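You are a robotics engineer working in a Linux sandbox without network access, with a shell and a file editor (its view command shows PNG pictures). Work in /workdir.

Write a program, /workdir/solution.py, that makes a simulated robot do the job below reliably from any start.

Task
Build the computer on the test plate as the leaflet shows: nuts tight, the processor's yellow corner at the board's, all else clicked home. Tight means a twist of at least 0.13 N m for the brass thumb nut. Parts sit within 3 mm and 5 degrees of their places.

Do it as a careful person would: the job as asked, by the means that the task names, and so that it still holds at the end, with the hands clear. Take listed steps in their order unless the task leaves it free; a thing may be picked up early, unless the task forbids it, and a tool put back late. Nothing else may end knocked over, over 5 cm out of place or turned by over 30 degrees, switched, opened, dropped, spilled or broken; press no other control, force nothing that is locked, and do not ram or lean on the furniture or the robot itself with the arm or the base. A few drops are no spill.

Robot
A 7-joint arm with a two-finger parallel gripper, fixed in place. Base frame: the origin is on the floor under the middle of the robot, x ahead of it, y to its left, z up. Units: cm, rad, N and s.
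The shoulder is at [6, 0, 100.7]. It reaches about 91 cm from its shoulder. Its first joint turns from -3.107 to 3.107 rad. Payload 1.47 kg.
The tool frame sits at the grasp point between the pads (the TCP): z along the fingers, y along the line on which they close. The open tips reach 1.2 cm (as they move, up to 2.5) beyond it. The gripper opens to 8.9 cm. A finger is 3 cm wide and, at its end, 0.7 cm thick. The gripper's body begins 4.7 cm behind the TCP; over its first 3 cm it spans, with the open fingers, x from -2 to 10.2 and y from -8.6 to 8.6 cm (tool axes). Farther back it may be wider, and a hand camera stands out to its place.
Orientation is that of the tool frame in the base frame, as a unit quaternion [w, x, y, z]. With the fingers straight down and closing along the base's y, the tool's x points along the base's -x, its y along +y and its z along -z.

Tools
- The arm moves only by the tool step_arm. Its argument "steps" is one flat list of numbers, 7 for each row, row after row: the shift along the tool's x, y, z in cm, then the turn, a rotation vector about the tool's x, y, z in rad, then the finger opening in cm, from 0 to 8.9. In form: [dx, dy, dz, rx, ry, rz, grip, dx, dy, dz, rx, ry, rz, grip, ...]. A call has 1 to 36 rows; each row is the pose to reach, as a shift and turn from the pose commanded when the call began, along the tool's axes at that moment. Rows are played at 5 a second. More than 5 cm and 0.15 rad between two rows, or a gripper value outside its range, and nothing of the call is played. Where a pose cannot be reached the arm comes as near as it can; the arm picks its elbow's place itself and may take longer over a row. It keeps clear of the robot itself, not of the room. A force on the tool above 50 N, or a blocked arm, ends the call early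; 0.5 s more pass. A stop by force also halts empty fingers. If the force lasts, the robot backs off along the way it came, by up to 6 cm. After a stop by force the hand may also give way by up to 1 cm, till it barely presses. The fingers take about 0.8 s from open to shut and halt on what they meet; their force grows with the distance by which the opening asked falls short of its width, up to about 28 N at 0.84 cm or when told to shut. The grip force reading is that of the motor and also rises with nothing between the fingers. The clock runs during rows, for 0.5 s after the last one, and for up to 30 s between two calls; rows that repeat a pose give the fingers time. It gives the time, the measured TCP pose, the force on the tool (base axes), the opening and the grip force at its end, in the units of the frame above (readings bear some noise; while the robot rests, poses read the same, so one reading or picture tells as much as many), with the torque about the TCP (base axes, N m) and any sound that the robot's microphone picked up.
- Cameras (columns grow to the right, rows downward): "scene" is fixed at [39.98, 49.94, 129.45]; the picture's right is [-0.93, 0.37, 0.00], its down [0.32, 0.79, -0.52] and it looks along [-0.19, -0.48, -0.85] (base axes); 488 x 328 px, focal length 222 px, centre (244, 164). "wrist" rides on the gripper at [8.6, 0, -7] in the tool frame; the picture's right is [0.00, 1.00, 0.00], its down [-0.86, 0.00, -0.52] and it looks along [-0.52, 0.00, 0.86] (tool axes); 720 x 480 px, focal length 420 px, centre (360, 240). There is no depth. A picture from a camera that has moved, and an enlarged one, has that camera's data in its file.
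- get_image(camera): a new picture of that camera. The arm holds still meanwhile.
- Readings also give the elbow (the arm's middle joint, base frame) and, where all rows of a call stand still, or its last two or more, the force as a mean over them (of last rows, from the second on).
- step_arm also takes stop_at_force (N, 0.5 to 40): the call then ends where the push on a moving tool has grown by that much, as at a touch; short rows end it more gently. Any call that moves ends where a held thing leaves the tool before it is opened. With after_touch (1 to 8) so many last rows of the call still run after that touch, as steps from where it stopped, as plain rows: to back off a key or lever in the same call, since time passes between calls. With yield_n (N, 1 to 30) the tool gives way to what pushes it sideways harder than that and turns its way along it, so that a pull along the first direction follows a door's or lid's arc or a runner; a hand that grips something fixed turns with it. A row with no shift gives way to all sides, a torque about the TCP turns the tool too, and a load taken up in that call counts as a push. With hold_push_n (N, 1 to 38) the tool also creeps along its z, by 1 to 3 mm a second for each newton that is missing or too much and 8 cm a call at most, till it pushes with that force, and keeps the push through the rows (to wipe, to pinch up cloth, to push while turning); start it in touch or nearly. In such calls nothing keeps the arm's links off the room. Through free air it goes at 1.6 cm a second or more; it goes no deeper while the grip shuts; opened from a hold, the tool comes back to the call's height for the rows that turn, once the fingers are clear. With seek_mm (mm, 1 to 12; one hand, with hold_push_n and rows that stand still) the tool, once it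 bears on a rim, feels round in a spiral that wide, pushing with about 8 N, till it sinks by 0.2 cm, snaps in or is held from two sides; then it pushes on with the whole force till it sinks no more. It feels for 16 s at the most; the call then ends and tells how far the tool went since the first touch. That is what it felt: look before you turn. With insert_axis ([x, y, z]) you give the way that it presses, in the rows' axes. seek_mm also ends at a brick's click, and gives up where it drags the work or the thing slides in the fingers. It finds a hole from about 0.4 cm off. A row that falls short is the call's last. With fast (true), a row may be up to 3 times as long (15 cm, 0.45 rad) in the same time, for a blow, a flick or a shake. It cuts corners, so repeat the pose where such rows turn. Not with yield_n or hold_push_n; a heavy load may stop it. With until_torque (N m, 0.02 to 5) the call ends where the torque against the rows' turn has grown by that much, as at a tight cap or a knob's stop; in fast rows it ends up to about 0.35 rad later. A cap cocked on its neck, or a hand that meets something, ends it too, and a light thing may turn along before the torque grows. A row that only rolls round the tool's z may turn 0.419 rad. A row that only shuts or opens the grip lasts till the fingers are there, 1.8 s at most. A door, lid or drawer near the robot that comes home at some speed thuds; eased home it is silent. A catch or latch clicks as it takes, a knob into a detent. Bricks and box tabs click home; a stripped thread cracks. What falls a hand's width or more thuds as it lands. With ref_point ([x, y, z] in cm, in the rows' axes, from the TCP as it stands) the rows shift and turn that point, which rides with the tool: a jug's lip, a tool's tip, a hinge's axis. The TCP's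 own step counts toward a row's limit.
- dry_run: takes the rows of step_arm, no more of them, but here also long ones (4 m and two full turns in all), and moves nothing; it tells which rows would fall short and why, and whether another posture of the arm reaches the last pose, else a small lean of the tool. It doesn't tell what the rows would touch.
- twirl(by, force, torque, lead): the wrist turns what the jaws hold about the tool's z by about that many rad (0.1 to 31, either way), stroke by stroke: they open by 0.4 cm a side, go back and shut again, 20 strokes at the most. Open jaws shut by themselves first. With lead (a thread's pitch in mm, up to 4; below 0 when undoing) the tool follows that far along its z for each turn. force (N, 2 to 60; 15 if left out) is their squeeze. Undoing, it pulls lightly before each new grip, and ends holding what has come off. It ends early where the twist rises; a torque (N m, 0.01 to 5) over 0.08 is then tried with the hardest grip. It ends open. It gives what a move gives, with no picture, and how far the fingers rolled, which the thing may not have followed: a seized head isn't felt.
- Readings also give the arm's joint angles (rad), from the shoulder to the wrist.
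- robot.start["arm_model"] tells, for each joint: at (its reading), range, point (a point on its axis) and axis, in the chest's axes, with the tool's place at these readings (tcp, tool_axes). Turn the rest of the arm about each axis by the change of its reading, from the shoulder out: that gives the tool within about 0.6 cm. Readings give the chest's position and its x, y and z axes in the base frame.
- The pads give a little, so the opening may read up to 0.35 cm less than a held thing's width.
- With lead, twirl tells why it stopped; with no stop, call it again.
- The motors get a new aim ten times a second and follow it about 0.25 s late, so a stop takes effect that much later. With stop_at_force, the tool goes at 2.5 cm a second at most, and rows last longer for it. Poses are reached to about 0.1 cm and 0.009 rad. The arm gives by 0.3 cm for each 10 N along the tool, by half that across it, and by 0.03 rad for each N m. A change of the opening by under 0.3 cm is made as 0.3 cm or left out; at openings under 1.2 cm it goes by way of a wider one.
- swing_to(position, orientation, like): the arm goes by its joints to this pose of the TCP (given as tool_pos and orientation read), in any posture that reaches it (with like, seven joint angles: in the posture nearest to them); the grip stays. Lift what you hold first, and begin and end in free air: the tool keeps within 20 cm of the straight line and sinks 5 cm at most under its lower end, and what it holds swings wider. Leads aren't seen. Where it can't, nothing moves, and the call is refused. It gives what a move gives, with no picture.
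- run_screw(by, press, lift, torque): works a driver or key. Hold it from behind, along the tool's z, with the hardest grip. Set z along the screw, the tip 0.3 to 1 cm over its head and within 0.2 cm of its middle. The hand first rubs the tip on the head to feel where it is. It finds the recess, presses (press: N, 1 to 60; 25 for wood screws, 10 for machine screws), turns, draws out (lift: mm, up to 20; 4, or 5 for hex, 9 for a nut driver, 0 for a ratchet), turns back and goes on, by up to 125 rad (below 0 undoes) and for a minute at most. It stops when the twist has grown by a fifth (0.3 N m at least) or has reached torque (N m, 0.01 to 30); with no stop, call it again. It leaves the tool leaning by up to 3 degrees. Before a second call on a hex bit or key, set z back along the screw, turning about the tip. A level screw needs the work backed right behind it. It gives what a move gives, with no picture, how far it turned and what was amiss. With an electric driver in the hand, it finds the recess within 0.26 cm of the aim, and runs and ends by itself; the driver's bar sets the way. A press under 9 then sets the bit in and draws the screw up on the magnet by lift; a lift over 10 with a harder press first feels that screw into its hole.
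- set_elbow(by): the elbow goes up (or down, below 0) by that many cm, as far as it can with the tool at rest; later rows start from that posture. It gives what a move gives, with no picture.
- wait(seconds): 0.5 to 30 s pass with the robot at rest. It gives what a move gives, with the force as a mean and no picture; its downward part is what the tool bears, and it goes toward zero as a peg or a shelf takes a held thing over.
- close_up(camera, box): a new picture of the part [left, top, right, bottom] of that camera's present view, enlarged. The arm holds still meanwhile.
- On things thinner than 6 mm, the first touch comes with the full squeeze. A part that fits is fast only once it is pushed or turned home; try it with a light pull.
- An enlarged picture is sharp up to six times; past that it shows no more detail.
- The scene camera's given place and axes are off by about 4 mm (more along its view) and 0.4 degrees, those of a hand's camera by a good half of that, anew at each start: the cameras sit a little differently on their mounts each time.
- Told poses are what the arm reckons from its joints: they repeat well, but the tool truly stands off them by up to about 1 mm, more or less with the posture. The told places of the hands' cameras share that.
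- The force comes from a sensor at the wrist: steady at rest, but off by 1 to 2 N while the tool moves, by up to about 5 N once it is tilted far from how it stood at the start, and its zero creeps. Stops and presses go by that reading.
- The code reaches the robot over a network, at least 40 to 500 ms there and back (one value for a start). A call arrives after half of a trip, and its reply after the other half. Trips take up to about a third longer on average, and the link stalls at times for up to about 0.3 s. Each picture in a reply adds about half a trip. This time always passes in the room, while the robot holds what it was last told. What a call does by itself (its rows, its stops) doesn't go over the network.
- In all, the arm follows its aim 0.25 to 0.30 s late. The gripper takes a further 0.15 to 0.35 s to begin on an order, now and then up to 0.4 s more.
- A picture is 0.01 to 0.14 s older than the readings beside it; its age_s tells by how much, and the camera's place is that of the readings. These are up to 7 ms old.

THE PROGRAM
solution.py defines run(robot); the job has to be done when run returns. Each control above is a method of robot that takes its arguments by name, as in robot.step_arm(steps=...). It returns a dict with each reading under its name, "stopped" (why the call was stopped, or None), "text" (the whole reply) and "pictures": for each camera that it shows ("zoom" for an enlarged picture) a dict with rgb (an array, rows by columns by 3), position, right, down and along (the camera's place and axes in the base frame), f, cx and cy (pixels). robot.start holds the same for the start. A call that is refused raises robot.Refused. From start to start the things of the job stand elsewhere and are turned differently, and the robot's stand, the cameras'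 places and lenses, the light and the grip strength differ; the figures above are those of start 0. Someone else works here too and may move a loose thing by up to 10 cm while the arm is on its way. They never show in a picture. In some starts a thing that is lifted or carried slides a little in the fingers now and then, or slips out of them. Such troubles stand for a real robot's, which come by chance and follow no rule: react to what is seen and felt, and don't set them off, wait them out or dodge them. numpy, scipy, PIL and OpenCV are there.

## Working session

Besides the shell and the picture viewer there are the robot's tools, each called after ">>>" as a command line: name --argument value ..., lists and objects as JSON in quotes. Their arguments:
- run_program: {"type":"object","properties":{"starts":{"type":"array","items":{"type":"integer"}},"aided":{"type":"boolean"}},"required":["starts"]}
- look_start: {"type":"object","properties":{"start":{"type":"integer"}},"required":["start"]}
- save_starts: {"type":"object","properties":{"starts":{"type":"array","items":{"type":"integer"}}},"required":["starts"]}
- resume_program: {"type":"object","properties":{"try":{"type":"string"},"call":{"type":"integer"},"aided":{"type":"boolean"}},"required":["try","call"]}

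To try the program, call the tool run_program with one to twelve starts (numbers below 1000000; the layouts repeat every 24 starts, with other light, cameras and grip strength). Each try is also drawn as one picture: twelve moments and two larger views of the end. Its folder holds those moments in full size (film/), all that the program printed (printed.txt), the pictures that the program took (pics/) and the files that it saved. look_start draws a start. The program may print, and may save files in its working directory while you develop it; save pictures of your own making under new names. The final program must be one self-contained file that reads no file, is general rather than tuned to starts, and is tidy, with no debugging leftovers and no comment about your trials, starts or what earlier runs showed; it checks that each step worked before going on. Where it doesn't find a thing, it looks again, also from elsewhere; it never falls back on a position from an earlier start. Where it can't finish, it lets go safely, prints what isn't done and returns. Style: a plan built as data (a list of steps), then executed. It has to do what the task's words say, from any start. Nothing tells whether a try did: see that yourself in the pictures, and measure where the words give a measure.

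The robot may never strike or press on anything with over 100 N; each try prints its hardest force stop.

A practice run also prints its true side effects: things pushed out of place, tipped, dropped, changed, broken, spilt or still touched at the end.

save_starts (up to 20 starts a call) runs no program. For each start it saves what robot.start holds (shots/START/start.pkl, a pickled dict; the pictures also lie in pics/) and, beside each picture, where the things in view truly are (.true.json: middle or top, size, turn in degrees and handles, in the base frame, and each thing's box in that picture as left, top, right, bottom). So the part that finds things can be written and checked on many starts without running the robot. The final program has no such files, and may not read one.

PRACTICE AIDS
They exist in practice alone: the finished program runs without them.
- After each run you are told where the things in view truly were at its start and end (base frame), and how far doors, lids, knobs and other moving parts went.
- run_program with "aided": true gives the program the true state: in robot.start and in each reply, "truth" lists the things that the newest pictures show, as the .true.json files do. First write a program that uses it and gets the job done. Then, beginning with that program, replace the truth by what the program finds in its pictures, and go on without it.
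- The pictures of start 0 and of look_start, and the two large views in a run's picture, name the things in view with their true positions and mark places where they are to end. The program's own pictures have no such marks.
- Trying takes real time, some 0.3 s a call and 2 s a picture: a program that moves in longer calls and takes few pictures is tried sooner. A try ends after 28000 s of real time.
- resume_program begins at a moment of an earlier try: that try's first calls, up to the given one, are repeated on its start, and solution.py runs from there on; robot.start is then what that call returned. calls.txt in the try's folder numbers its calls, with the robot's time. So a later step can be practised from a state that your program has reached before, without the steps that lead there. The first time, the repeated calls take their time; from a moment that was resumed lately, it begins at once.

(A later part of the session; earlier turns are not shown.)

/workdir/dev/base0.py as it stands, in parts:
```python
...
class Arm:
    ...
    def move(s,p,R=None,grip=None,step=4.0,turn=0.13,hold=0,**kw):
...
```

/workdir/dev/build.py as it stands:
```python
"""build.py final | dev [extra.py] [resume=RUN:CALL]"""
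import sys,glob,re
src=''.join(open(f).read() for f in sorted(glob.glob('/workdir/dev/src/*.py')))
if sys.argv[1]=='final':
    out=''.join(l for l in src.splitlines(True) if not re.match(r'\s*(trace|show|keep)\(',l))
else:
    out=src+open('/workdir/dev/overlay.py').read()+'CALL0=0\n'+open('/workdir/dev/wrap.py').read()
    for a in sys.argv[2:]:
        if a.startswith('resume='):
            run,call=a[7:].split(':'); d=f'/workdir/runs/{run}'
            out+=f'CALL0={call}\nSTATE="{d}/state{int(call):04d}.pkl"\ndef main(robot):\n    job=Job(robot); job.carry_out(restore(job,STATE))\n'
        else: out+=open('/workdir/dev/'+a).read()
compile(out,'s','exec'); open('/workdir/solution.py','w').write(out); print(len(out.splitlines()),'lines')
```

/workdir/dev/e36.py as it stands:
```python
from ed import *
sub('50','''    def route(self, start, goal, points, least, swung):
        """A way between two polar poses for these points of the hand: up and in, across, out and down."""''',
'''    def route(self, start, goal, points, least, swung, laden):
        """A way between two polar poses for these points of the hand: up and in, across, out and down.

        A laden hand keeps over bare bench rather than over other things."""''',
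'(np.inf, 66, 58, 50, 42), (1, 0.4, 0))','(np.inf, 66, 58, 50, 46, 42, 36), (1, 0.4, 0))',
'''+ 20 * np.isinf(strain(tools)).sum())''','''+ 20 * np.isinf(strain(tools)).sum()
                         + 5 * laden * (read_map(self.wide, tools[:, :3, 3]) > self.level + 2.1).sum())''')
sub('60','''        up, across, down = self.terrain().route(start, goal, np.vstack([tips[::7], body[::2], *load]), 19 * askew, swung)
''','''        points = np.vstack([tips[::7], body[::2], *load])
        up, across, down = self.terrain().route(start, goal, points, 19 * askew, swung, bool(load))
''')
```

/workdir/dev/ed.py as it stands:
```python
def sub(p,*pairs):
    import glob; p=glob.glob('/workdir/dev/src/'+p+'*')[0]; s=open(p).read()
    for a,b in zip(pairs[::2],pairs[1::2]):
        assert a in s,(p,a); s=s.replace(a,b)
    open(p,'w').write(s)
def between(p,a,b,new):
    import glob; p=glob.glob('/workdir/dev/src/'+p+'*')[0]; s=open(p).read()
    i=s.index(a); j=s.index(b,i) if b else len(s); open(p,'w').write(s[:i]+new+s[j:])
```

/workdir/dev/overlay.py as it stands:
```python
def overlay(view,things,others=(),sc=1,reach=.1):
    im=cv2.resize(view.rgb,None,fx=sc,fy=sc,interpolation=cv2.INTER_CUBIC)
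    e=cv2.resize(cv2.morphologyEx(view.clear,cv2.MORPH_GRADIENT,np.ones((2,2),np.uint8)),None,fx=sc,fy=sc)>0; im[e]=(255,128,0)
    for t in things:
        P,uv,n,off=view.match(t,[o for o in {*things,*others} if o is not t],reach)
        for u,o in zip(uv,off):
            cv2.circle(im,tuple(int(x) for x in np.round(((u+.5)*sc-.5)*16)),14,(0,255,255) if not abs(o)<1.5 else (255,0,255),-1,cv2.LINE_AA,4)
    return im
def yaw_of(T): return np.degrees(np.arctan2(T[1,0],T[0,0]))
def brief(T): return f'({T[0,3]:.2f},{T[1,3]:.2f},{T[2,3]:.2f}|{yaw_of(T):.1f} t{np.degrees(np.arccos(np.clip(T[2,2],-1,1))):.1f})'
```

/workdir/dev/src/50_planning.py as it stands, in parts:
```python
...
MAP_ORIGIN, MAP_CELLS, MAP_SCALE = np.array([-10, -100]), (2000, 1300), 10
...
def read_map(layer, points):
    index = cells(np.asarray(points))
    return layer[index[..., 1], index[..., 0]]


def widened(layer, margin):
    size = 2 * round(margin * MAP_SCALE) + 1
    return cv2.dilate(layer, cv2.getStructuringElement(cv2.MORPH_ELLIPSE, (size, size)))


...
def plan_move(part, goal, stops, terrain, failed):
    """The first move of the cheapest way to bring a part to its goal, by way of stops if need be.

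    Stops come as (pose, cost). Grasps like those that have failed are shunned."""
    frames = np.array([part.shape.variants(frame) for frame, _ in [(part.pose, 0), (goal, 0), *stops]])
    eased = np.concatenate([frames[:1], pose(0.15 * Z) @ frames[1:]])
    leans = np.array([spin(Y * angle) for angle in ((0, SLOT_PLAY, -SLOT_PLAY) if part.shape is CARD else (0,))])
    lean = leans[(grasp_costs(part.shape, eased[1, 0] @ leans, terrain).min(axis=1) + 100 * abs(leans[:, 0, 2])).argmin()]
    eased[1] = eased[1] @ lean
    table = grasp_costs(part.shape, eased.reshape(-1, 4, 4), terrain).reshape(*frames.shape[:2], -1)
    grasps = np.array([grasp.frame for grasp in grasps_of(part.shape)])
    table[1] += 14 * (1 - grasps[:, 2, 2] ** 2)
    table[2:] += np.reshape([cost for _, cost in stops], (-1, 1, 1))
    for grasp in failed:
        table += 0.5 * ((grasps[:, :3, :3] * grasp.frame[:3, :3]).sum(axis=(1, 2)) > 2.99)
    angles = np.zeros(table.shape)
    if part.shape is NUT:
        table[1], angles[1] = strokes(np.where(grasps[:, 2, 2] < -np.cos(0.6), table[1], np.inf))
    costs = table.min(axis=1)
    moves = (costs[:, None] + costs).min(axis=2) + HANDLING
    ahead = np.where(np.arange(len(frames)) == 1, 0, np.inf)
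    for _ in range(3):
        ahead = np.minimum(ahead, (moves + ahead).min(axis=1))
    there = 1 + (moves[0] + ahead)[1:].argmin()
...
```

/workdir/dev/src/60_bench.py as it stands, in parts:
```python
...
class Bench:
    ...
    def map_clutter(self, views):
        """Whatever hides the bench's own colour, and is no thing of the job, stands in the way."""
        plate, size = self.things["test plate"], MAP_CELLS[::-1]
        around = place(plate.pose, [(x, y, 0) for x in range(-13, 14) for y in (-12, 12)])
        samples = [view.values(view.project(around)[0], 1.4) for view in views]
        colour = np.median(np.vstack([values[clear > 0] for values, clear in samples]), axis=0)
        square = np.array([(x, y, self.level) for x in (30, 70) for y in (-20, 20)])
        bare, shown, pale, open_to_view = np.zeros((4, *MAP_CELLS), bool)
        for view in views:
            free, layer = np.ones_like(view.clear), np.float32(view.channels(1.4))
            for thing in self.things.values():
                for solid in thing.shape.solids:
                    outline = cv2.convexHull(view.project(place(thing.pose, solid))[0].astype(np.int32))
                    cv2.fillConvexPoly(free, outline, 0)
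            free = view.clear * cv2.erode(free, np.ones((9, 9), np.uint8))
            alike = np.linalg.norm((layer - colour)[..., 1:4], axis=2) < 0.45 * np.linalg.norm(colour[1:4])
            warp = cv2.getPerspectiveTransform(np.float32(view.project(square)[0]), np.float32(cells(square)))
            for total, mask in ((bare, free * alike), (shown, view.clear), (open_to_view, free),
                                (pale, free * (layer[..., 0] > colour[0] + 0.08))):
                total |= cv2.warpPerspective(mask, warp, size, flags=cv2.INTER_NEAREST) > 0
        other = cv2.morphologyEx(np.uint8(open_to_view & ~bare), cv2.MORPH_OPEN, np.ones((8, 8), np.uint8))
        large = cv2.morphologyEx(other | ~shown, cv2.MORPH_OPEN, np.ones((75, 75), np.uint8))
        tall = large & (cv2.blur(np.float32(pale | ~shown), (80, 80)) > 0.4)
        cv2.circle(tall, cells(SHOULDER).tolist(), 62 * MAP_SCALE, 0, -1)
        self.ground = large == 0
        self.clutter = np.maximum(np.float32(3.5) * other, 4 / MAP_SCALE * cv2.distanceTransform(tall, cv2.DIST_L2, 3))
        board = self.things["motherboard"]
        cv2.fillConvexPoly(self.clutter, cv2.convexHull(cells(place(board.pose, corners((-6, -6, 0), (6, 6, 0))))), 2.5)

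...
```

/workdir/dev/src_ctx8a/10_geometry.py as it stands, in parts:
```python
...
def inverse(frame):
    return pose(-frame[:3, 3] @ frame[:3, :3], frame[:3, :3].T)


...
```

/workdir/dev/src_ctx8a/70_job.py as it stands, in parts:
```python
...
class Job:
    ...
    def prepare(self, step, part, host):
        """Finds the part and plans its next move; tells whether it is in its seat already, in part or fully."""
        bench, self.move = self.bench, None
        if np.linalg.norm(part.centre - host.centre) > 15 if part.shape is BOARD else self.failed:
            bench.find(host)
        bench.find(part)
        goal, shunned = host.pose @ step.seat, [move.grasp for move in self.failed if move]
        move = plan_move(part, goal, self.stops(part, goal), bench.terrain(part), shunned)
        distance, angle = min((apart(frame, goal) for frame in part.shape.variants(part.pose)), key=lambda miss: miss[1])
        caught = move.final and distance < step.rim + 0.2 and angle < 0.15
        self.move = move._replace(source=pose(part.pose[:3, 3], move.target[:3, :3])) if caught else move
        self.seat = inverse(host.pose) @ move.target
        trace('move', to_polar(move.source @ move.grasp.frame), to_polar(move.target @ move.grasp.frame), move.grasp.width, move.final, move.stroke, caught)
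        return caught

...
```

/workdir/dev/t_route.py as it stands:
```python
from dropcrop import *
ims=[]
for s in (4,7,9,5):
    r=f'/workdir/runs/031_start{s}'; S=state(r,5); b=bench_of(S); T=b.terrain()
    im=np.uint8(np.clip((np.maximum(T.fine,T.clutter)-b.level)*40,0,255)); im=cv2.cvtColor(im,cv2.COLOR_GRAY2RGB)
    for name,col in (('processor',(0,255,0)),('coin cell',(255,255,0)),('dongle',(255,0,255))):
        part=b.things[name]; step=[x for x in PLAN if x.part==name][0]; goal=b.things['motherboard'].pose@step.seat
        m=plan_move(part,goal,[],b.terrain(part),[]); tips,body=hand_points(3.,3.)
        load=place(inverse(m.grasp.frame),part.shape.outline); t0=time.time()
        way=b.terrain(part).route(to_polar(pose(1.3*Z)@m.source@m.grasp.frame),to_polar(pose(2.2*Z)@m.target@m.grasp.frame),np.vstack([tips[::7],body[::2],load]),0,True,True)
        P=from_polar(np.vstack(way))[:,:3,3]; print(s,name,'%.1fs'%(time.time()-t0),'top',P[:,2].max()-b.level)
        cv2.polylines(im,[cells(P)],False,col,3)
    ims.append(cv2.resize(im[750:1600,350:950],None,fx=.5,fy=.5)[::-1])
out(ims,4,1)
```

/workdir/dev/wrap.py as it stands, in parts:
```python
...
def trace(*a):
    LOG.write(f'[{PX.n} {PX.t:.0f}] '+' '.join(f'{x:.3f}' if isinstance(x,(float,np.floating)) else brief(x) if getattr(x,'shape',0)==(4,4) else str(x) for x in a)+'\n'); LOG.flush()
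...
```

View /workdir/view/a.png

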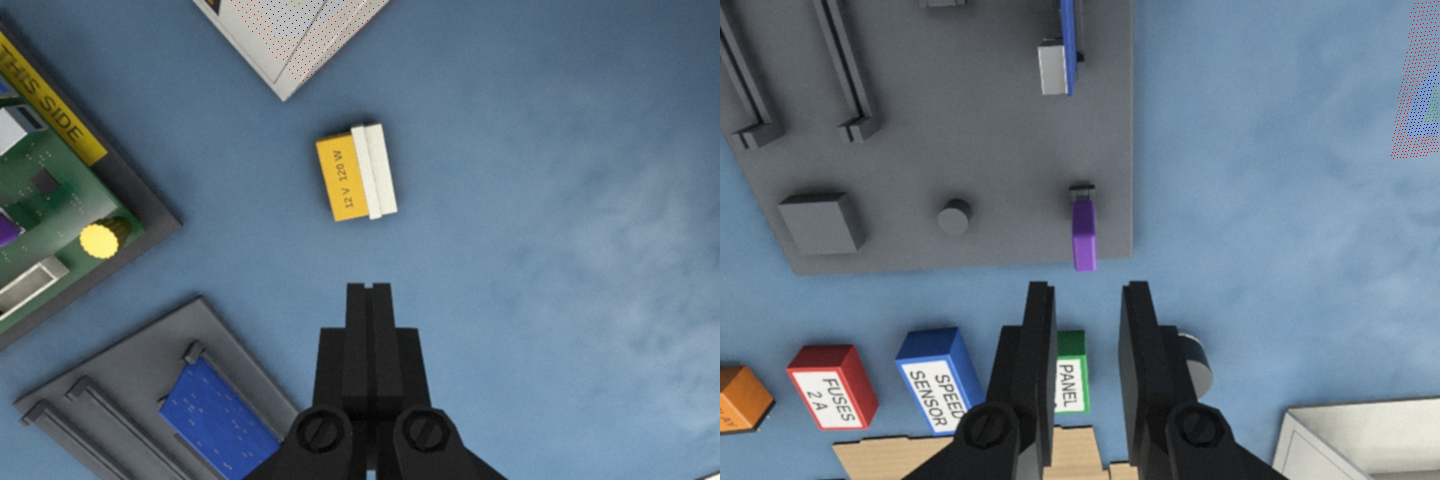

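```bash
cd /workdir/dev; python3 e36.py; cat > e38.py <<'EOF'
from ed import *
sub('50','''        A laden hand keeps over bare bench rather than over other things."""''','''        A laden hand would rather go round tall things than over them."""''',
'5 * laden * (read_map(self.wide, tools[:, :3, 3]) > self.level + 2.1).sum())','8 * laden * (read_map(self.wide, tools[:, :3, 3]) > self.level + 3.6).sum())',
'''    for grasp in failed:
        table += 0.5 * ((grasps[:, :3, :3] * grasp.frame[:3, :3]).sum(axis=(1, 2)) > 2.99)
''','''    for tool in failed:
        misses = inverse(tool) @ frames[0, :, None] @ grasps
        table[0] += 4 * ((np.trace(misses, axis1=2, axis2=3) > 3.9) & (np.linalg.norm(misses[..., :3, 3], axis=2) < 1.5))
''',
'Grasps like those that have failed are shunned.','Tool poses like those from which moves have failed are shunned.',
'55, -5,','55, 60, -5,')
sub('70','''        goal, shunned = host.pose @ step.seat, [move.grasp for move in self.failed if move]
''','''        goal, shunned = host.pose @ step.seat, [move.source @ move.grasp.frame for move in self.failed if move]
''')
sub('60','''        self.clutter = np.maximum(np.float32(3.5) * other, 4 / MAP_SCALE * cv2.distanceTransform(tall, cv2.DIST_L2, 3))
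''','''        inward = cv2.distanceTransform(widened(tall, 1.5), cv2.DIST_L2, 3) / MAP_SCALE
        self.clutter = np.maximum(np.float32(3.5) * other, 4 * inward)
''')
EOF
python3 e38.py; python3 build.py dev; python3 t_route.py
```

```text
1846 lines
4 processor 0.5s top 10.0
4 coin cell 0.4s top 8.500000000000014
4 dongle 0.5s top 12.0
7 processor 0.5s top 10.000000000000014
7 coin cell 0.5s top 10.0
7 dongle 0.5s top 12.0
9 processor 0.3s top 8.5
9 coin cell 0.2s top 12.058523577081473
9 dongle 0.5s top 15.020459478104456
5 processor 0.5s top 10.0
5 coin cell 0.5s top 12.0
5 dongle 0.5s top 12.0Traceback (most recent call last):
  File "/workdir/dev/e36.py", line 11, in <module>
    sub('60','''        up, across, down = self.terrain().route(start, goal, np.vstack([tips[::7], body[::2], *load]), 19 * askew, swung)
    ~~~^^^^^^^^^^^^^^^^^^^^^^^^^^^^^^^^^^^^^^^^^^^^^^^^^^^^^^^^^^^^^^^^^^^^^^^^^^^^^^^^^^^^^^^^^^^^^^^^^^^^^^^^^^^^^^^^^^^^^^^^^^^^^^^^^^
    ''','''        points = np.vstack([tips[::7], body[::2], *load])
    ^^^^^^^^^^^^^^^^^^^^^^^^^^^^^^^^^^^^^^^^^^^^^^^^^^^^^^^^^^^^^^^^
            up, across, down = self.terrain().route(start, goal, points, 19 * askew, swung, bool(load))
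            ^^^^^^^^^^^^^^^^^^^^^^^^^^^^^^^^^^^^^^^^^^^^^^^^^^^^^^^^^^^^^^^^^^^^^^^^^^^^^^^^^^^^^^^^^^^
    ''')
    ^^^^
  File "/workdir/dev/ed.py", line 4, in sub
    assert a in s,(p,a); s=s.replace(a,b)
           ^^^^^^
AssertionError: ('/workdir/dev/src/60_bench.py', '        up, across, down = self.terrain().route(start, goal, np.vstack([tips[::7], body[::2], *load]), 19 * askew, swung)\n')
```

View /workdir/view/a.png

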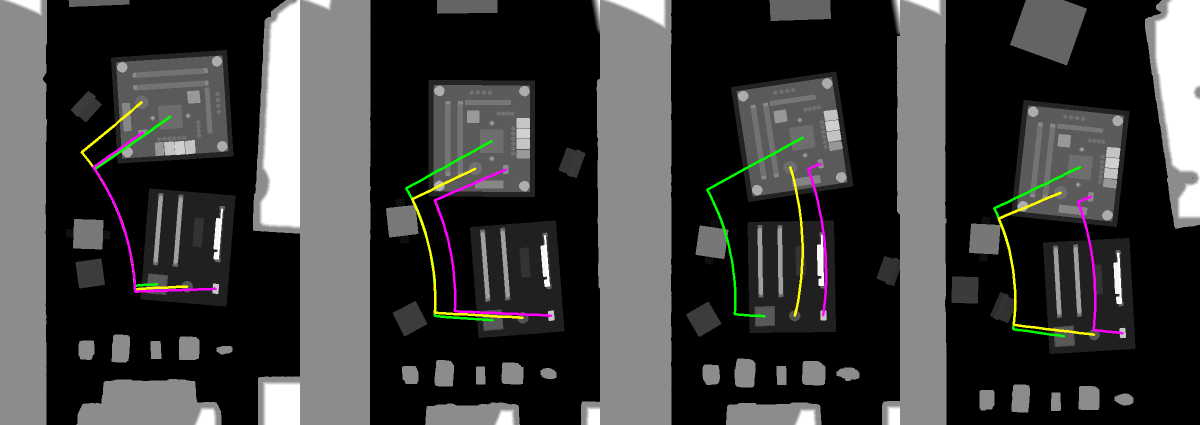

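```bash
cd /workdir/dev; ls; wc -l src/*; cat src/10_geometry* src/20_shapes*
```

```text
ba1.py
base0.py
board007.pkl
build.py
data.py
dropcrop.py
dropmont.py
drops.py
e1.py
e10.py
e2.py
e3.py
e31.py
e32.py
e33.py
e34.py
e35.py
e36.py
e37.py
e38.py
e4.py
e5.py
e6.py
e7.py
e8.py
e9.py
ed.py
eng0.py
fitboard.py
fitboard2.py
fitholder.py
fitsmall.py
hov.py
kin0.py
last.sh
lib.py
lost.sh
mont.py
mount10.pkl
mounts.pkl
overlay.py
p0.py
p1.py
p2.py
p3.py
p4.py
resid.py
s1.py
sl.sh
src
src_ctx5
src_ctx7a
src_ctx8a
t_a.py
t_bench.py
t_cal.py
t_card.py
t_cl.py
t_close.py
t_detect.py
t_flip.py
t_grasps.py
t_lost.py
t_miss.py
t_n.py
t_refit.py
t_route.py
t_sing.py
t_sw.py
t_v.py
tools.py
tr.sh
vm.py
wrap.py
x1.py
x2.py
x3.py
x4.py
x5.py
x_thin.py
   73 src/10_geometry.py
  324 src/20_shapes.py
  327 src/30_vision.py
  189 src/40_arm.py
  194 src/50_planning.py
  294 src/60_bench.py
  383 src/70_job.py
 1784 total
"""Builds the computer on the test plate, in the order of the leaflet.

Things are found by fitting the outlines of their models to wrist pictures. Grasps and
put-downs are chosen against a height map of the bench. Each part is lined up with its
seat in one picture of both, pushed home, and checked by sound, touch and sight.
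Lengths are in cm, angles in rad; a pose is a 4 x 4 matrix.
"""
from collections import namedtuple
from functools import lru_cache
from itertools import cycle, product

import cv2
import numpy as np
from scipy.spatial.transform import Rotation

# ------------------------------------------------------------------ geometry

X, Y, Z = np.eye(3)


def pose(position=(0, 0, 0), axes=np.eye(3)):
    matrix = np.eye(4)
    matrix[:3, :3], matrix[:3, 3] = axes, position
    return matrix


def spin(vector):
    """The pose that turns by a rotation vector."""
    return pose(axes=cv2.Rodrigues(np.asarray(vector, float))[0])


def at(x=0.0, y=0.0, z=0.0, yaw=0.0):
    return pose((x, y, z)) @ spin(Z * yaw)


def inverse(frame):
    return pose(-frame[:3, 3] @ frame[:3, :3], frame[:3, :3].T)


def place(frame, points):
    return np.asarray(points) @ frame[:3, :3].T + frame[:3, 3]


def turned(frame, vector, pivot):
    """The frame turned about a point, by a rotation vector in the base's axes."""
    return pose(pivot) @ spin(vector) @ pose(-np.asarray(pivot)) @ frame


def turn_of(frame):
    return Rotation.from_matrix(frame[:3, :3]).as_rotvec()


def apart(a, b):
    """Distance and angle between two poses."""
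    return np.linalg.norm(a[:3, 3] - b[:3, 3]), np.linalg.norm(turn_of(inverse(a) @ b))


def unit(vectors):
    return vectors / (np.linalg.norm(vectors, axis=-1, keepdims=True) + 1e-12)


def wrap(angle):
    return (angle + np.pi) % (2 * np.pi) - np.pi


def corners(low, high):
    return np.array(list(product(*zip(low, high))), float)


def spaced(length, spacing):
    """Fractions from 0 to 1 that divide a length into steps no longer than the spacing."""
    return np.linspace(0, 1, int(np.ceil(abs(length) / spacing - 1e-9)) + 1)


# ------------------------------------------------------------------ models of the things

# A cue says how the inside of an outline differs from the outside, as weights of the
# channels of a view: lightness, redness, greenness, yellowness and lack of colour.
LIGHT, RED, GREEN, YELLOW, GREY = np.eye(5)
DARK, PURPLE, BLUE = -LIGHT, -GREEN, -YELLOW
NOT_BLUE, NOT_GREEN, NOT_RED = YELLOW, -GREEN, -RED

# The patch of colour by which a thing is first noticed, and how strong that colour is at least.
Mark = namedtuple("Mark", "cue centre width area least", defaults=[-np.inf])
# A block of a part that the fingers may pinch across one axis, where along it, and from which sides.
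Hold = namedtuple("Hold", "axis low high shifts cost sides", defaults=[(0,), 0.0, (Z,)])


class Shape:
    """Edge points for the camera, and solids for the hand to keep clear of."""

    def __init__(self, spacing, mark, holds=(), symmetry=1, rests=(Z,), feel=None):
        self.spacing, self.mark, self.holds = spacing, mark, holds
        self.symmetry = symmetry  # how many turns about z leave it the same
        self.rests = rests        # its directions that can point up when it lies still, the usual one first
        self.feel = feel          # a point on its top that a fingertip can touch or press
        self.edges = np.zeros((0, 21))
        self.solids = []  # the corners of its blocks and drums
        self.cores = []   # the limits of blocks just inside those

    def edge(self, start, end, face_a, face_b, inward, cue, rounding=0.0, count=None):
        """An edge is seen as an outline where just one of its two faces is in view."""
        count = count or max(2, round(np.linalg.norm(end - start) / self.spacing))
        rows = [np.r_[start + (end - start) * share, unit(end - start), face_a, face_b, inward, cue, rounding]
                for share in 0.1 + 0.8 * (np.arange(count) + 0.5) / count]
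        self.edges = np.vstack([self.edges, rows])

    def face(self, cue, points, normal=Z, count=None):
        points = np.array(points, float)
        for start, end in zip(points, np.roll(points, -1, axis=0)):
            inward = unit(np.cross(normal, end - start))
            inward *= np.sign(inward @ (points.mean(axis=0) - start))
            self.edge(start, end, normal, np.zeros(3), inward, cue, count=count)

    def patch(self, cue, x, y, z, length, width, normal=Z):
        signs = [(-1, -1), (1, -1), (1, 1), (-1, 1)]
        self.face(cue, [(x + i * length / 2, y + j * width / 2, z) for i, j in signs], normal)

    def disc(self, cue, x, y, z, radius, count=12, normal=Z):
        ring = np.arange(count) * 2 * np.pi / count
        outer = radius / np.cos(np.pi / count)
        self.face(cue, [(x + outer * np.cos(a), y + outer * np.sin(a), z) for a in ring], normal, count=1)

    def box(self, cue, x, y, z, length, width, rounding=0.0):
        """A block around (x, y) between the two heights z; without a cue it is only solid."""
        limits = np.array([(x - length / 2, y - width / 2, z[0]), (x + length / 2, y + width / 2, z[1])])
        self.solids.append(corners(*limits))
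        self.cores.append(limits + [[0.03 + rounding], [-0.03 - rounding]])
        if cue is None:
            return
        for along, i, j in product(range(3), (0, 1), (0, 1)):
            first, second = (along + 1) % 3, (along + 2) % 3
            start, end = limits.copy()
            start[first] = end[first] = limits[i, first]
            start[second] = end[second] = limits[j, second]
            face_a, face_b = np.eye(3)[first] * (2 * i - 1), np.eye(3)[second] * (2 * j - 1)
            self.edge(start, end, face_a, face_b, -face_a - face_b, cue, rounding)

    def drum(self, cue, x, y, z, radius, count=16):
        half = np.pi / count
        ring = [np.array([np.cos(a), np.sin(a), 0]) for a in np.arange(2 * count + 1) * half]
        self.solids.append(np.array([(x, y, height) + radius * out for out in ring[::2] for height in z]))
        self.cores.append(np.array([(x - 0.69 * radius, y - 0.69 * radius, z[0] + 0.03),
                                    (x + 0.69 * radius, y + 0.69 * radius, z[1] - 0.03)]))
        if cue is None:
            return
        for before, out, after in zip(ring[::2], ring[1::2], ring[2::2]):
            foot, head = [(x, y, height) + radius * out for height in z]
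            self.edge(foot, head, before, after, -out, cue)
            for rim, cap in ((foot, -Z), (head, Z)):
                along = 0.01 * np.cross(Z, out)
                self.edge(rim - along, rim + along, out, cap, -out - cap, cue, count=1)

    def include(self, other, frame):
        edges = other.edges.copy()
        edges[:, :15] = (edges[:, :15].reshape(-1, 5, 3) @ frame[:3, :3].T).reshape(-1, 15)
        edges[:, :3] += frame[:3, 3]
        self.edges = np.vstack([self.edges, edges])
        self.cores += [np.sort(place(frame, core), axis=0) for core in other.cores]

    @property
    def outline(self):
        return np.vstack(self.solids)

    @property
    def hulls(self):
        return [(solid.min(axis=0), solid.max(axis=0)) for solid in self.solids]

    @property
    def radius(self):
        return np.linalg.norm(self.outline - self.mark.centre, axis=1).max()

    def variants(self, frame):
        """All poses that look the same as this one."""
        return [frame @ at(yaw=2 * np.pi * k / self.symmetry) for k in range(self.symmetry)]

    def resting(self, up):
        """The pose in which it lies on z = 0 with this direction of its own pointing up."""
        turn = spin(unit(np.cross(up, Z) + 1e-6 * X) * np.arccos(up @ Z))
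        return at(z=-place(turn, self.outline)[:, 2].min()) @ turn


STUDS = [(9.5, 8.5), (-9.5, 8.5), (9.5, -8.5), (-9.5, -8.5)]
PLATE_TOP, STUD_TOP, BOARD_LEVEL, HOLDER_TOP, REST_LEVEL = 0.8, 3.0, 2.16, 0.8, 2.66
ROUND = 24


def plate_shape():
    shape = Shape(1.2, Mark(YELLOW, (0, 9.4, PLATE_TOP), 1.6, 19, 0.45), feel=(0, 0, PLATE_TOP))
    shape.box(NOT_BLUE, 0, 0, (0, PLATE_TOP), 23, 21, rounding=0.1)
    for _ in range(3):
        shape.patch(YELLOW, 0, 9.4, PLATE_TOP, 12, 1.6)
    for x, y in STUDS:
        shape.drum(YELLOW, x, y, (PLATE_TOP, 2.0), 0.42, count=8)
        shape.drum(YELLOW, x, y, (2.0, STUD_TOP - 0.1), 0.2, count=8)
    return shape


def board_shape():
    """Its origin lies in the middle of its upper face."""
    holds = [Hold(1, (-2, -7.19, 0.04), (2, -3.91, 0.62))]
    shape = Shape(0.9, Mark(GREEN, (0, 0, 0), 16, 330), holds)
    shape.box(GREEN, 0, 0, (-0.16, 0), 21, 19)
    for x, y in STUDS:
        shape.disc(LIGHT, x, y, 0, 0.56, count=16)
    capacitors = ([(x, 6.3) for x in range(-2, 4)] + [(-5, 3.4 + 0.9 * k) for k in range(4)]
                  + [(-9.2, -2 + 1.2 * k) for k in range(4)])
    for x, y in capacitors:
        shape.drum(None, x, y, (0, 0.57), 0.3)
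        shape.disc(LIGHT, x, y, 0.57, 0.29, count=6)
    shape.box(None, 0.5, 2, (0, 0.5), 4.4, 4.4)
    shape.patch(NOT_GREEN, 0.5, 2, 0.48, 4.4, 4.4)
    shape.face(RED, [(-2.5, -1, 0), (-1.25, -1, 0), (-2.5, 0.25, 0)])
    for y in (-4.3, -6.8):
        shape.box(BLUE, 0, y, (0, 0.62), 14, 0.78, rounding=0.08)
        for x in (-7.17, 7.17):
            shape.box(None, x, y, (0, 1.17), 0.41, 0.67)
            shape.patch(LIGHT, x, y, 1.17, 0.41, 0.67)
    shape.box(NOT_GREEN, -7.2, 1.2, (0, 0.72), 0.67, 8.94, rounding=0.08)
    shape.box(BLUE, -4.4, -1.7, (0, 1.56), 2.2, 2.2)
    shape.drum(NOT_GREEN, 6, -1.3, (0, 0.52), 1.19)
    for x in (-3.05, 4.05):
        shape.drum(NOT_GREEN, x, 2, (0, 0.77), 0.39, count=8)
        shape.drum(None, x, 2, (0.77, 1.74), 0.16)
    for x, width, top in [(-3.1, 1.7, 2.67), (-1, 1.7, 2.97), (1.1, 1.7, 2.67), (3.1, 1.4, 1.57)]:
        shape.box(None, x, 8.3, (0, top), width, 2.4)
        shape.patch(LIGHT, x, 8.3, top, width, 2.4)
    shape.box(NOT_GREEN + LIGHT, 9.2, 1.5, (0, 1.1), 1.3, 5.4, rounding=0.05)
    shape.box(None, 6.2, 4.8, (0, 1.26), 1.53, 0.79)
    shape.patch(LIGHT, 6.2, 4.8, 1.26, 1.53, 0.79)
    return shape


def nut_shape():
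    holds = [Hold(1, (-0.3, -0.93, 0.75), (0.3, 0.93, 2.08)),
             Hold(1, (-0.83, -0.93, 1.18), (0.83, 0.93, 2.08), shifts=(0, -0.55, 0.55), sides=(X,)),
             Hold(1, (-0.3, -0.93, 1.18), (0.3, 0.93, 2.0), sides=(-Z,)),
             Hold(1, (-0.3, -0.93, 1.18), (0.3, 0.93, 2.0), shifts=(-0.9, 0.9), cost=3, sides=(Z, -Z)),
             Hold(1, (-0.3, -0.63, 0), (0.3, 0.63, 1.1), shifts=(0, -0.9, 0.9), cost=3, sides=(-Z,))]
    shape = Shape(0.3, Mark(YELLOW, (0, 0, 1.6), 1.8, 3.2, 0.25), holds, symmetry=ROUND, rests=(Z, X, -Z))
    shape.drum(NOT_BLUE, 0, 0, (0, 1.18), 0.63)
    shape.drum(NOT_BLUE, 0, 0, (1.18, 2.08), 0.91)
    shape.disc(RED + YELLOW + LIGHT / 2, 0, 0, 2.08, 0.9, count=24)
    shape.disc(DARK, 0, 0, 0, 0.19, count=24, normal=-Z)
    return shape


def processor_shape():
    holds = [Hold(axis, (-1.63, -1.63, 0.15), (1.63, 1.63, 0.43)) for axis in (0, 1)]
    shape = Shape(0.35, Mark(LIGHT, (0, 0, 0.43), 3.2, 10.5), holds, feel=(0, 0, 0.43))
    shape.box(GREEN, 0, 0, (0, 0.15), 3.75, 3.75)
    shape.box(None, 0, 0, (0.15, 0.43), 3.25, 3.25)
    shape.patch(LIGHT, 0, 0, 0.41, 3.25, 3.25)
    shape.face(YELLOW, [(-1.55, -1.55, 0.43), (-0.65, -1.55, 0.43), (-1.55, -0.65, 0.43)], count=7)
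    return shape


def cell_shape():
    holds = [Hold(1, (-0.3, -1, 0), (0.3, 1, 0.32), sides=(Z, -Z))]
    shape = Shape(0.3, Mark(LIGHT, (0, 0, 0.16), 2, 3.1), holds, symmetry=ROUND, rests=(Z, -Z), feel=(0, 0, 0.32))
    shape.drum(None, 0, 0, (0, 0.32), 1.0)
    shape.disc(LIGHT, 0, 0, 0.31, 0.99, count=36)
    shape.disc(LIGHT, 0, 0, 0.01, 0.99, count=36, normal=-Z)
    return shape


def plus_shape():
    shape = Shape(0.1, Mark(DARK, (0, 0, 0), 0.65, 0.1), symmetry=4)
    shape.box(None, 0, 0, (-0.1, -0.01), 0.65, 0.65)
    shape.patch(DARK, 0, 0, 0, 0.65, 0.09)
    shape.patch(DARK, 0, 0, 0, 0.09, 0.65)
    return shape


def sink_shape():
    holds = [Hold(axis, (-2.8, -2.8, 1.4), (2.8, 2.8, 3.0), cost=cost) for axis, cost in ((1, 0), (0, 1))]
    shape = Shape(0.45, Mark(NOT_BLUE, (0, 0, 2.6), 5.6, 38), holds, symmetry=2, feel=(0, 0, 3))
    shape.box(None, 0, 0, (0, 2.55), 5.2, 5.2)
    shape.box(GREY + DARK / 2, 0, 0, (2.55, 3.0), 5.6, 5.6, rounding=0.05)
    for y in (-2.55, 2.55):
        shape.edge(np.array([-2.5, y, 3]), np.array([2.5, y, 3]), Z, 0 * Z, -Y * np.sign(y), LIGHT)
    for x in (-3.5, 3.5):
        shape.box(GREY + DARK / 2, x, 0, (0, 0.39), 1.6, 1.4, rounding=0.03)
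    return shape


def fan_shape():
    holds = [Hold(1, (-2.5, -2.5, 0.5), (2.5, 2.5, 1.5))]
    shape = Shape(0.5, Mark(LIGHT, (0, 0, 1.4), 1.7, 2.3), holds, symmetry=4, feel=(0, 0, 1.5))
    shape.box(GREY + DARK / 2, 0, 0, (0, 1.5), 5, 5, rounding=0.05)
    shape.disc(LIGHT, 0, 0, 1.49, 0.84, count=30)
    return shape


def memory_shape():
    holds = [Hold(1, (-1.5, -0.3, 1.6), (1.5, 0.3, 3.2), shifts=(0, -2, 2))]
    shape = Shape(0.6, Mark(RED, (0, 0, 2.4), 1.0, 16, 0.2), holds, rests=(Z, Y, -Y), feel=(0, 0, 3.2))
    shape.box(None, 0, 0, (0, 3.1), 13.3, 0.13)
    shape.box(RED, 0, 0, (0.75, 3.2), 12.7, 0.6, rounding=0.05)
    shape.face(NOT_RED, [(-5.6, -0.3, 1.3), (-0.7, -0.3, 1.3), (-0.7, -0.3, 2.6), (-5.6, -0.3, 2.6)], -Y)
    for x in (-6.35, 6.35):
        shape.edge(np.array([x, -0.25, 3.18]), np.array([x, 0.25, 3.18]), Z, 0 * X, -X * np.sign(x), RED, count=4)
    return shape


def dongle_shape():
    holds = [Hold(axis, (-0.85, -0.45, 2.5), (0.85, 0.45, 4.2), cost=cost, sides=(Z, X, Y))
             for axis, cost in ((1, 0), (0, 0.5))]
    shape = Shape(0.2, Mark(PURPLE, (0, 0, 2.9), 1.4, 3.2), holds, rests=(Z, X, Y), feel=(0, 0, 4.2))
    shape.box(PURPLE, 0, 0, (1.2, 4.2), 1.7, 0.9, rounding=0.2)
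    shape.spacing = 0.6
    shape.box(GREY + LIGHT, 0, 0, (0, 1.2), 1.2, 0.45)
    return shape


def module_shape():
    holds = [Hold(0, (-0.59, -1.5, 1.9), (0.59, 1.5, 3.6)),
             Hold(1, (-0.59, -2.3, 2.2), (0.59, 2.3, 3.6), shifts=(0, -0.4, 0.4), cost=0.5, sides=(X, Z)),
             Hold(1, (-0.6, -2.62, 0.92), (0.6, 2.62, 1.59), cost=1, sides=(X, Z, -Z)),
             Hold(2, (-0.46, -1.5, 0), (0.46, 1.5, 3.6), cost=1, sides=(X,))]
    shape = Shape(0.35, Mark(YELLOW, (0, 0, 2.6), 2, 9.5, 0.45), holds, symmetry=2, rests=(X, Z, -Z), feel=(0, 0, 3.6))
    shape.box(LIGHT, 0, 0, (0, 0.92), 0.93, 5.0, rounding=0.03)
    shape.box(LIGHT, 0, 0, (0.92, 1.59), 1.2, 5.24, rounding=0.05)
    shape.box(YELLOW, 0, 0, (1.59, 3.6), 1.18, 4.6, rounding=0.05)
    for x in (-0.59, 0.59):
        shape.edge(np.array([x, -2.3, 1.6]), np.array([x, 2.3, 1.6]), X * np.sign(x), 0 * X, Z, YELLOW)
    return shape


def card_shape():
    """Its circuit board lies in the plane x = 0, with its own heat sink on the +x side."""
    holds = [Hold(0, (-0.08, -1.4, 3.7), (0.92, 1.4, 5.4), shifts=(0, -1.4, 1.4))]
    shape = Shape(0.5, Mark(BLUE, (0, 0, 3.3), 5, 40), holds, rests=(Z, X, -X), feel=(0, 0, 5.8))
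    shape.box(None, 0, 0, (0, 0.65), 0.16, 8.3)
    shape.box(BLUE, 0, 0, (0.65, 5.8), 0.16, 10)
    shape.box(DARK, 0.5, 0, (1.9, 5.4), 0.84, 6)
    shape.box(None, 0.41, 4.4, (1.9, 5.5), 0.67, 1.2)
    shape.face(LIGHT, [(0.08, 3.8, 5.5), (0.75, 3.8, 5.5), (0.75, 5, 5.5), (0.08, 5, 5.5)], count=4)
    return shape


PLATE, BOARD, NUT = plate_shape(), board_shape(), nut_shape()
PROCESSOR, CELL, PLUS, SINK, FAN = processor_shape(), cell_shape(), plus_shape(), sink_shape(), fan_shape()
MEMORY, DONGLE, MODULE, CARD = memory_shape(), dongle_shape(), module_shape(), card_shape()

# The pockets of the parts holder, whose origin is in the middle of its upper face.
POCKETS = {
    "processor": (PROCESSOR, at(7.8, -5.5, 1)),
    "coin cell": (CELL, at(7.8, 0.5, 1)),
    "first memory module": (MEMORY, at(-3.2, -6.2)),
    "second memory module": (MEMORY, at(-3.2, -2.2)),
    "dongle": (DONGLE, at(7.8, 6.2)),
    "graphics card": (CARD, at(-3.2, 6.2, 0, -np.pi / 2)),
}


def holder_shape(stocked):
    shape = Shape(0.8, Mark(RED, (-3.2, -2.2, 2.4), 1.0, 16, 0.2))
    shape.box(NOT_BLUE, 0, 0, (-HOLDER_TOP, 0), 22, 17, rounding=0.05)
    for y, post in ((-6.2, 6.77), (-2.2, 6.77), (6.2, 5.16)):
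        shape.box(None, -3.2, y, (0, 0.62), 2 * post, 0.7)
        for x in (-post, post):
            shape.box(None, x - 3.2, y, (0, 1.75), 0.65, 0.75)
    shape.box(None, -3.2, 1.8, (0, 0.5), 5.6, 1.55)
    shape.box(None, 7.8, 6.2, (0, 0.7), 1.8, 1.05)
    shape.box(None, 7.8, -5.5, (0, 1), 2.4, 2.4)
    shape.drum(None, 7.8, 0.5, (0, 1), 0.6)
    for part, frame in POCKETS.values() if stocked else ():
        shape.include(part, frame)
    return shape


HOLDER, STOCKED_HOLDER = holder_shape(False), holder_shape(True)


class Thing:
    """A thing of the job. It moves along with its host: the thing it sits on, or the arm."""

    def __init__(self, name, shape, frame, host=None):
        self.name, self.shape, self.host = name, shape, host
        self.pose = frame

    @property
    def pose(self):
        return self.host.pose @ self.offset if self.host else self.offset

    @pose.setter
    def pose(self, frame):
        self.offset = inverse(self.host.pose) @ frame if self.host else frame

    @property
    def centre(self):
        return place(self.pose, self.shape.mark.centre)

    def put_on(self, host):
        frame, self.host = self.pose, host
        self.pose = frame
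```

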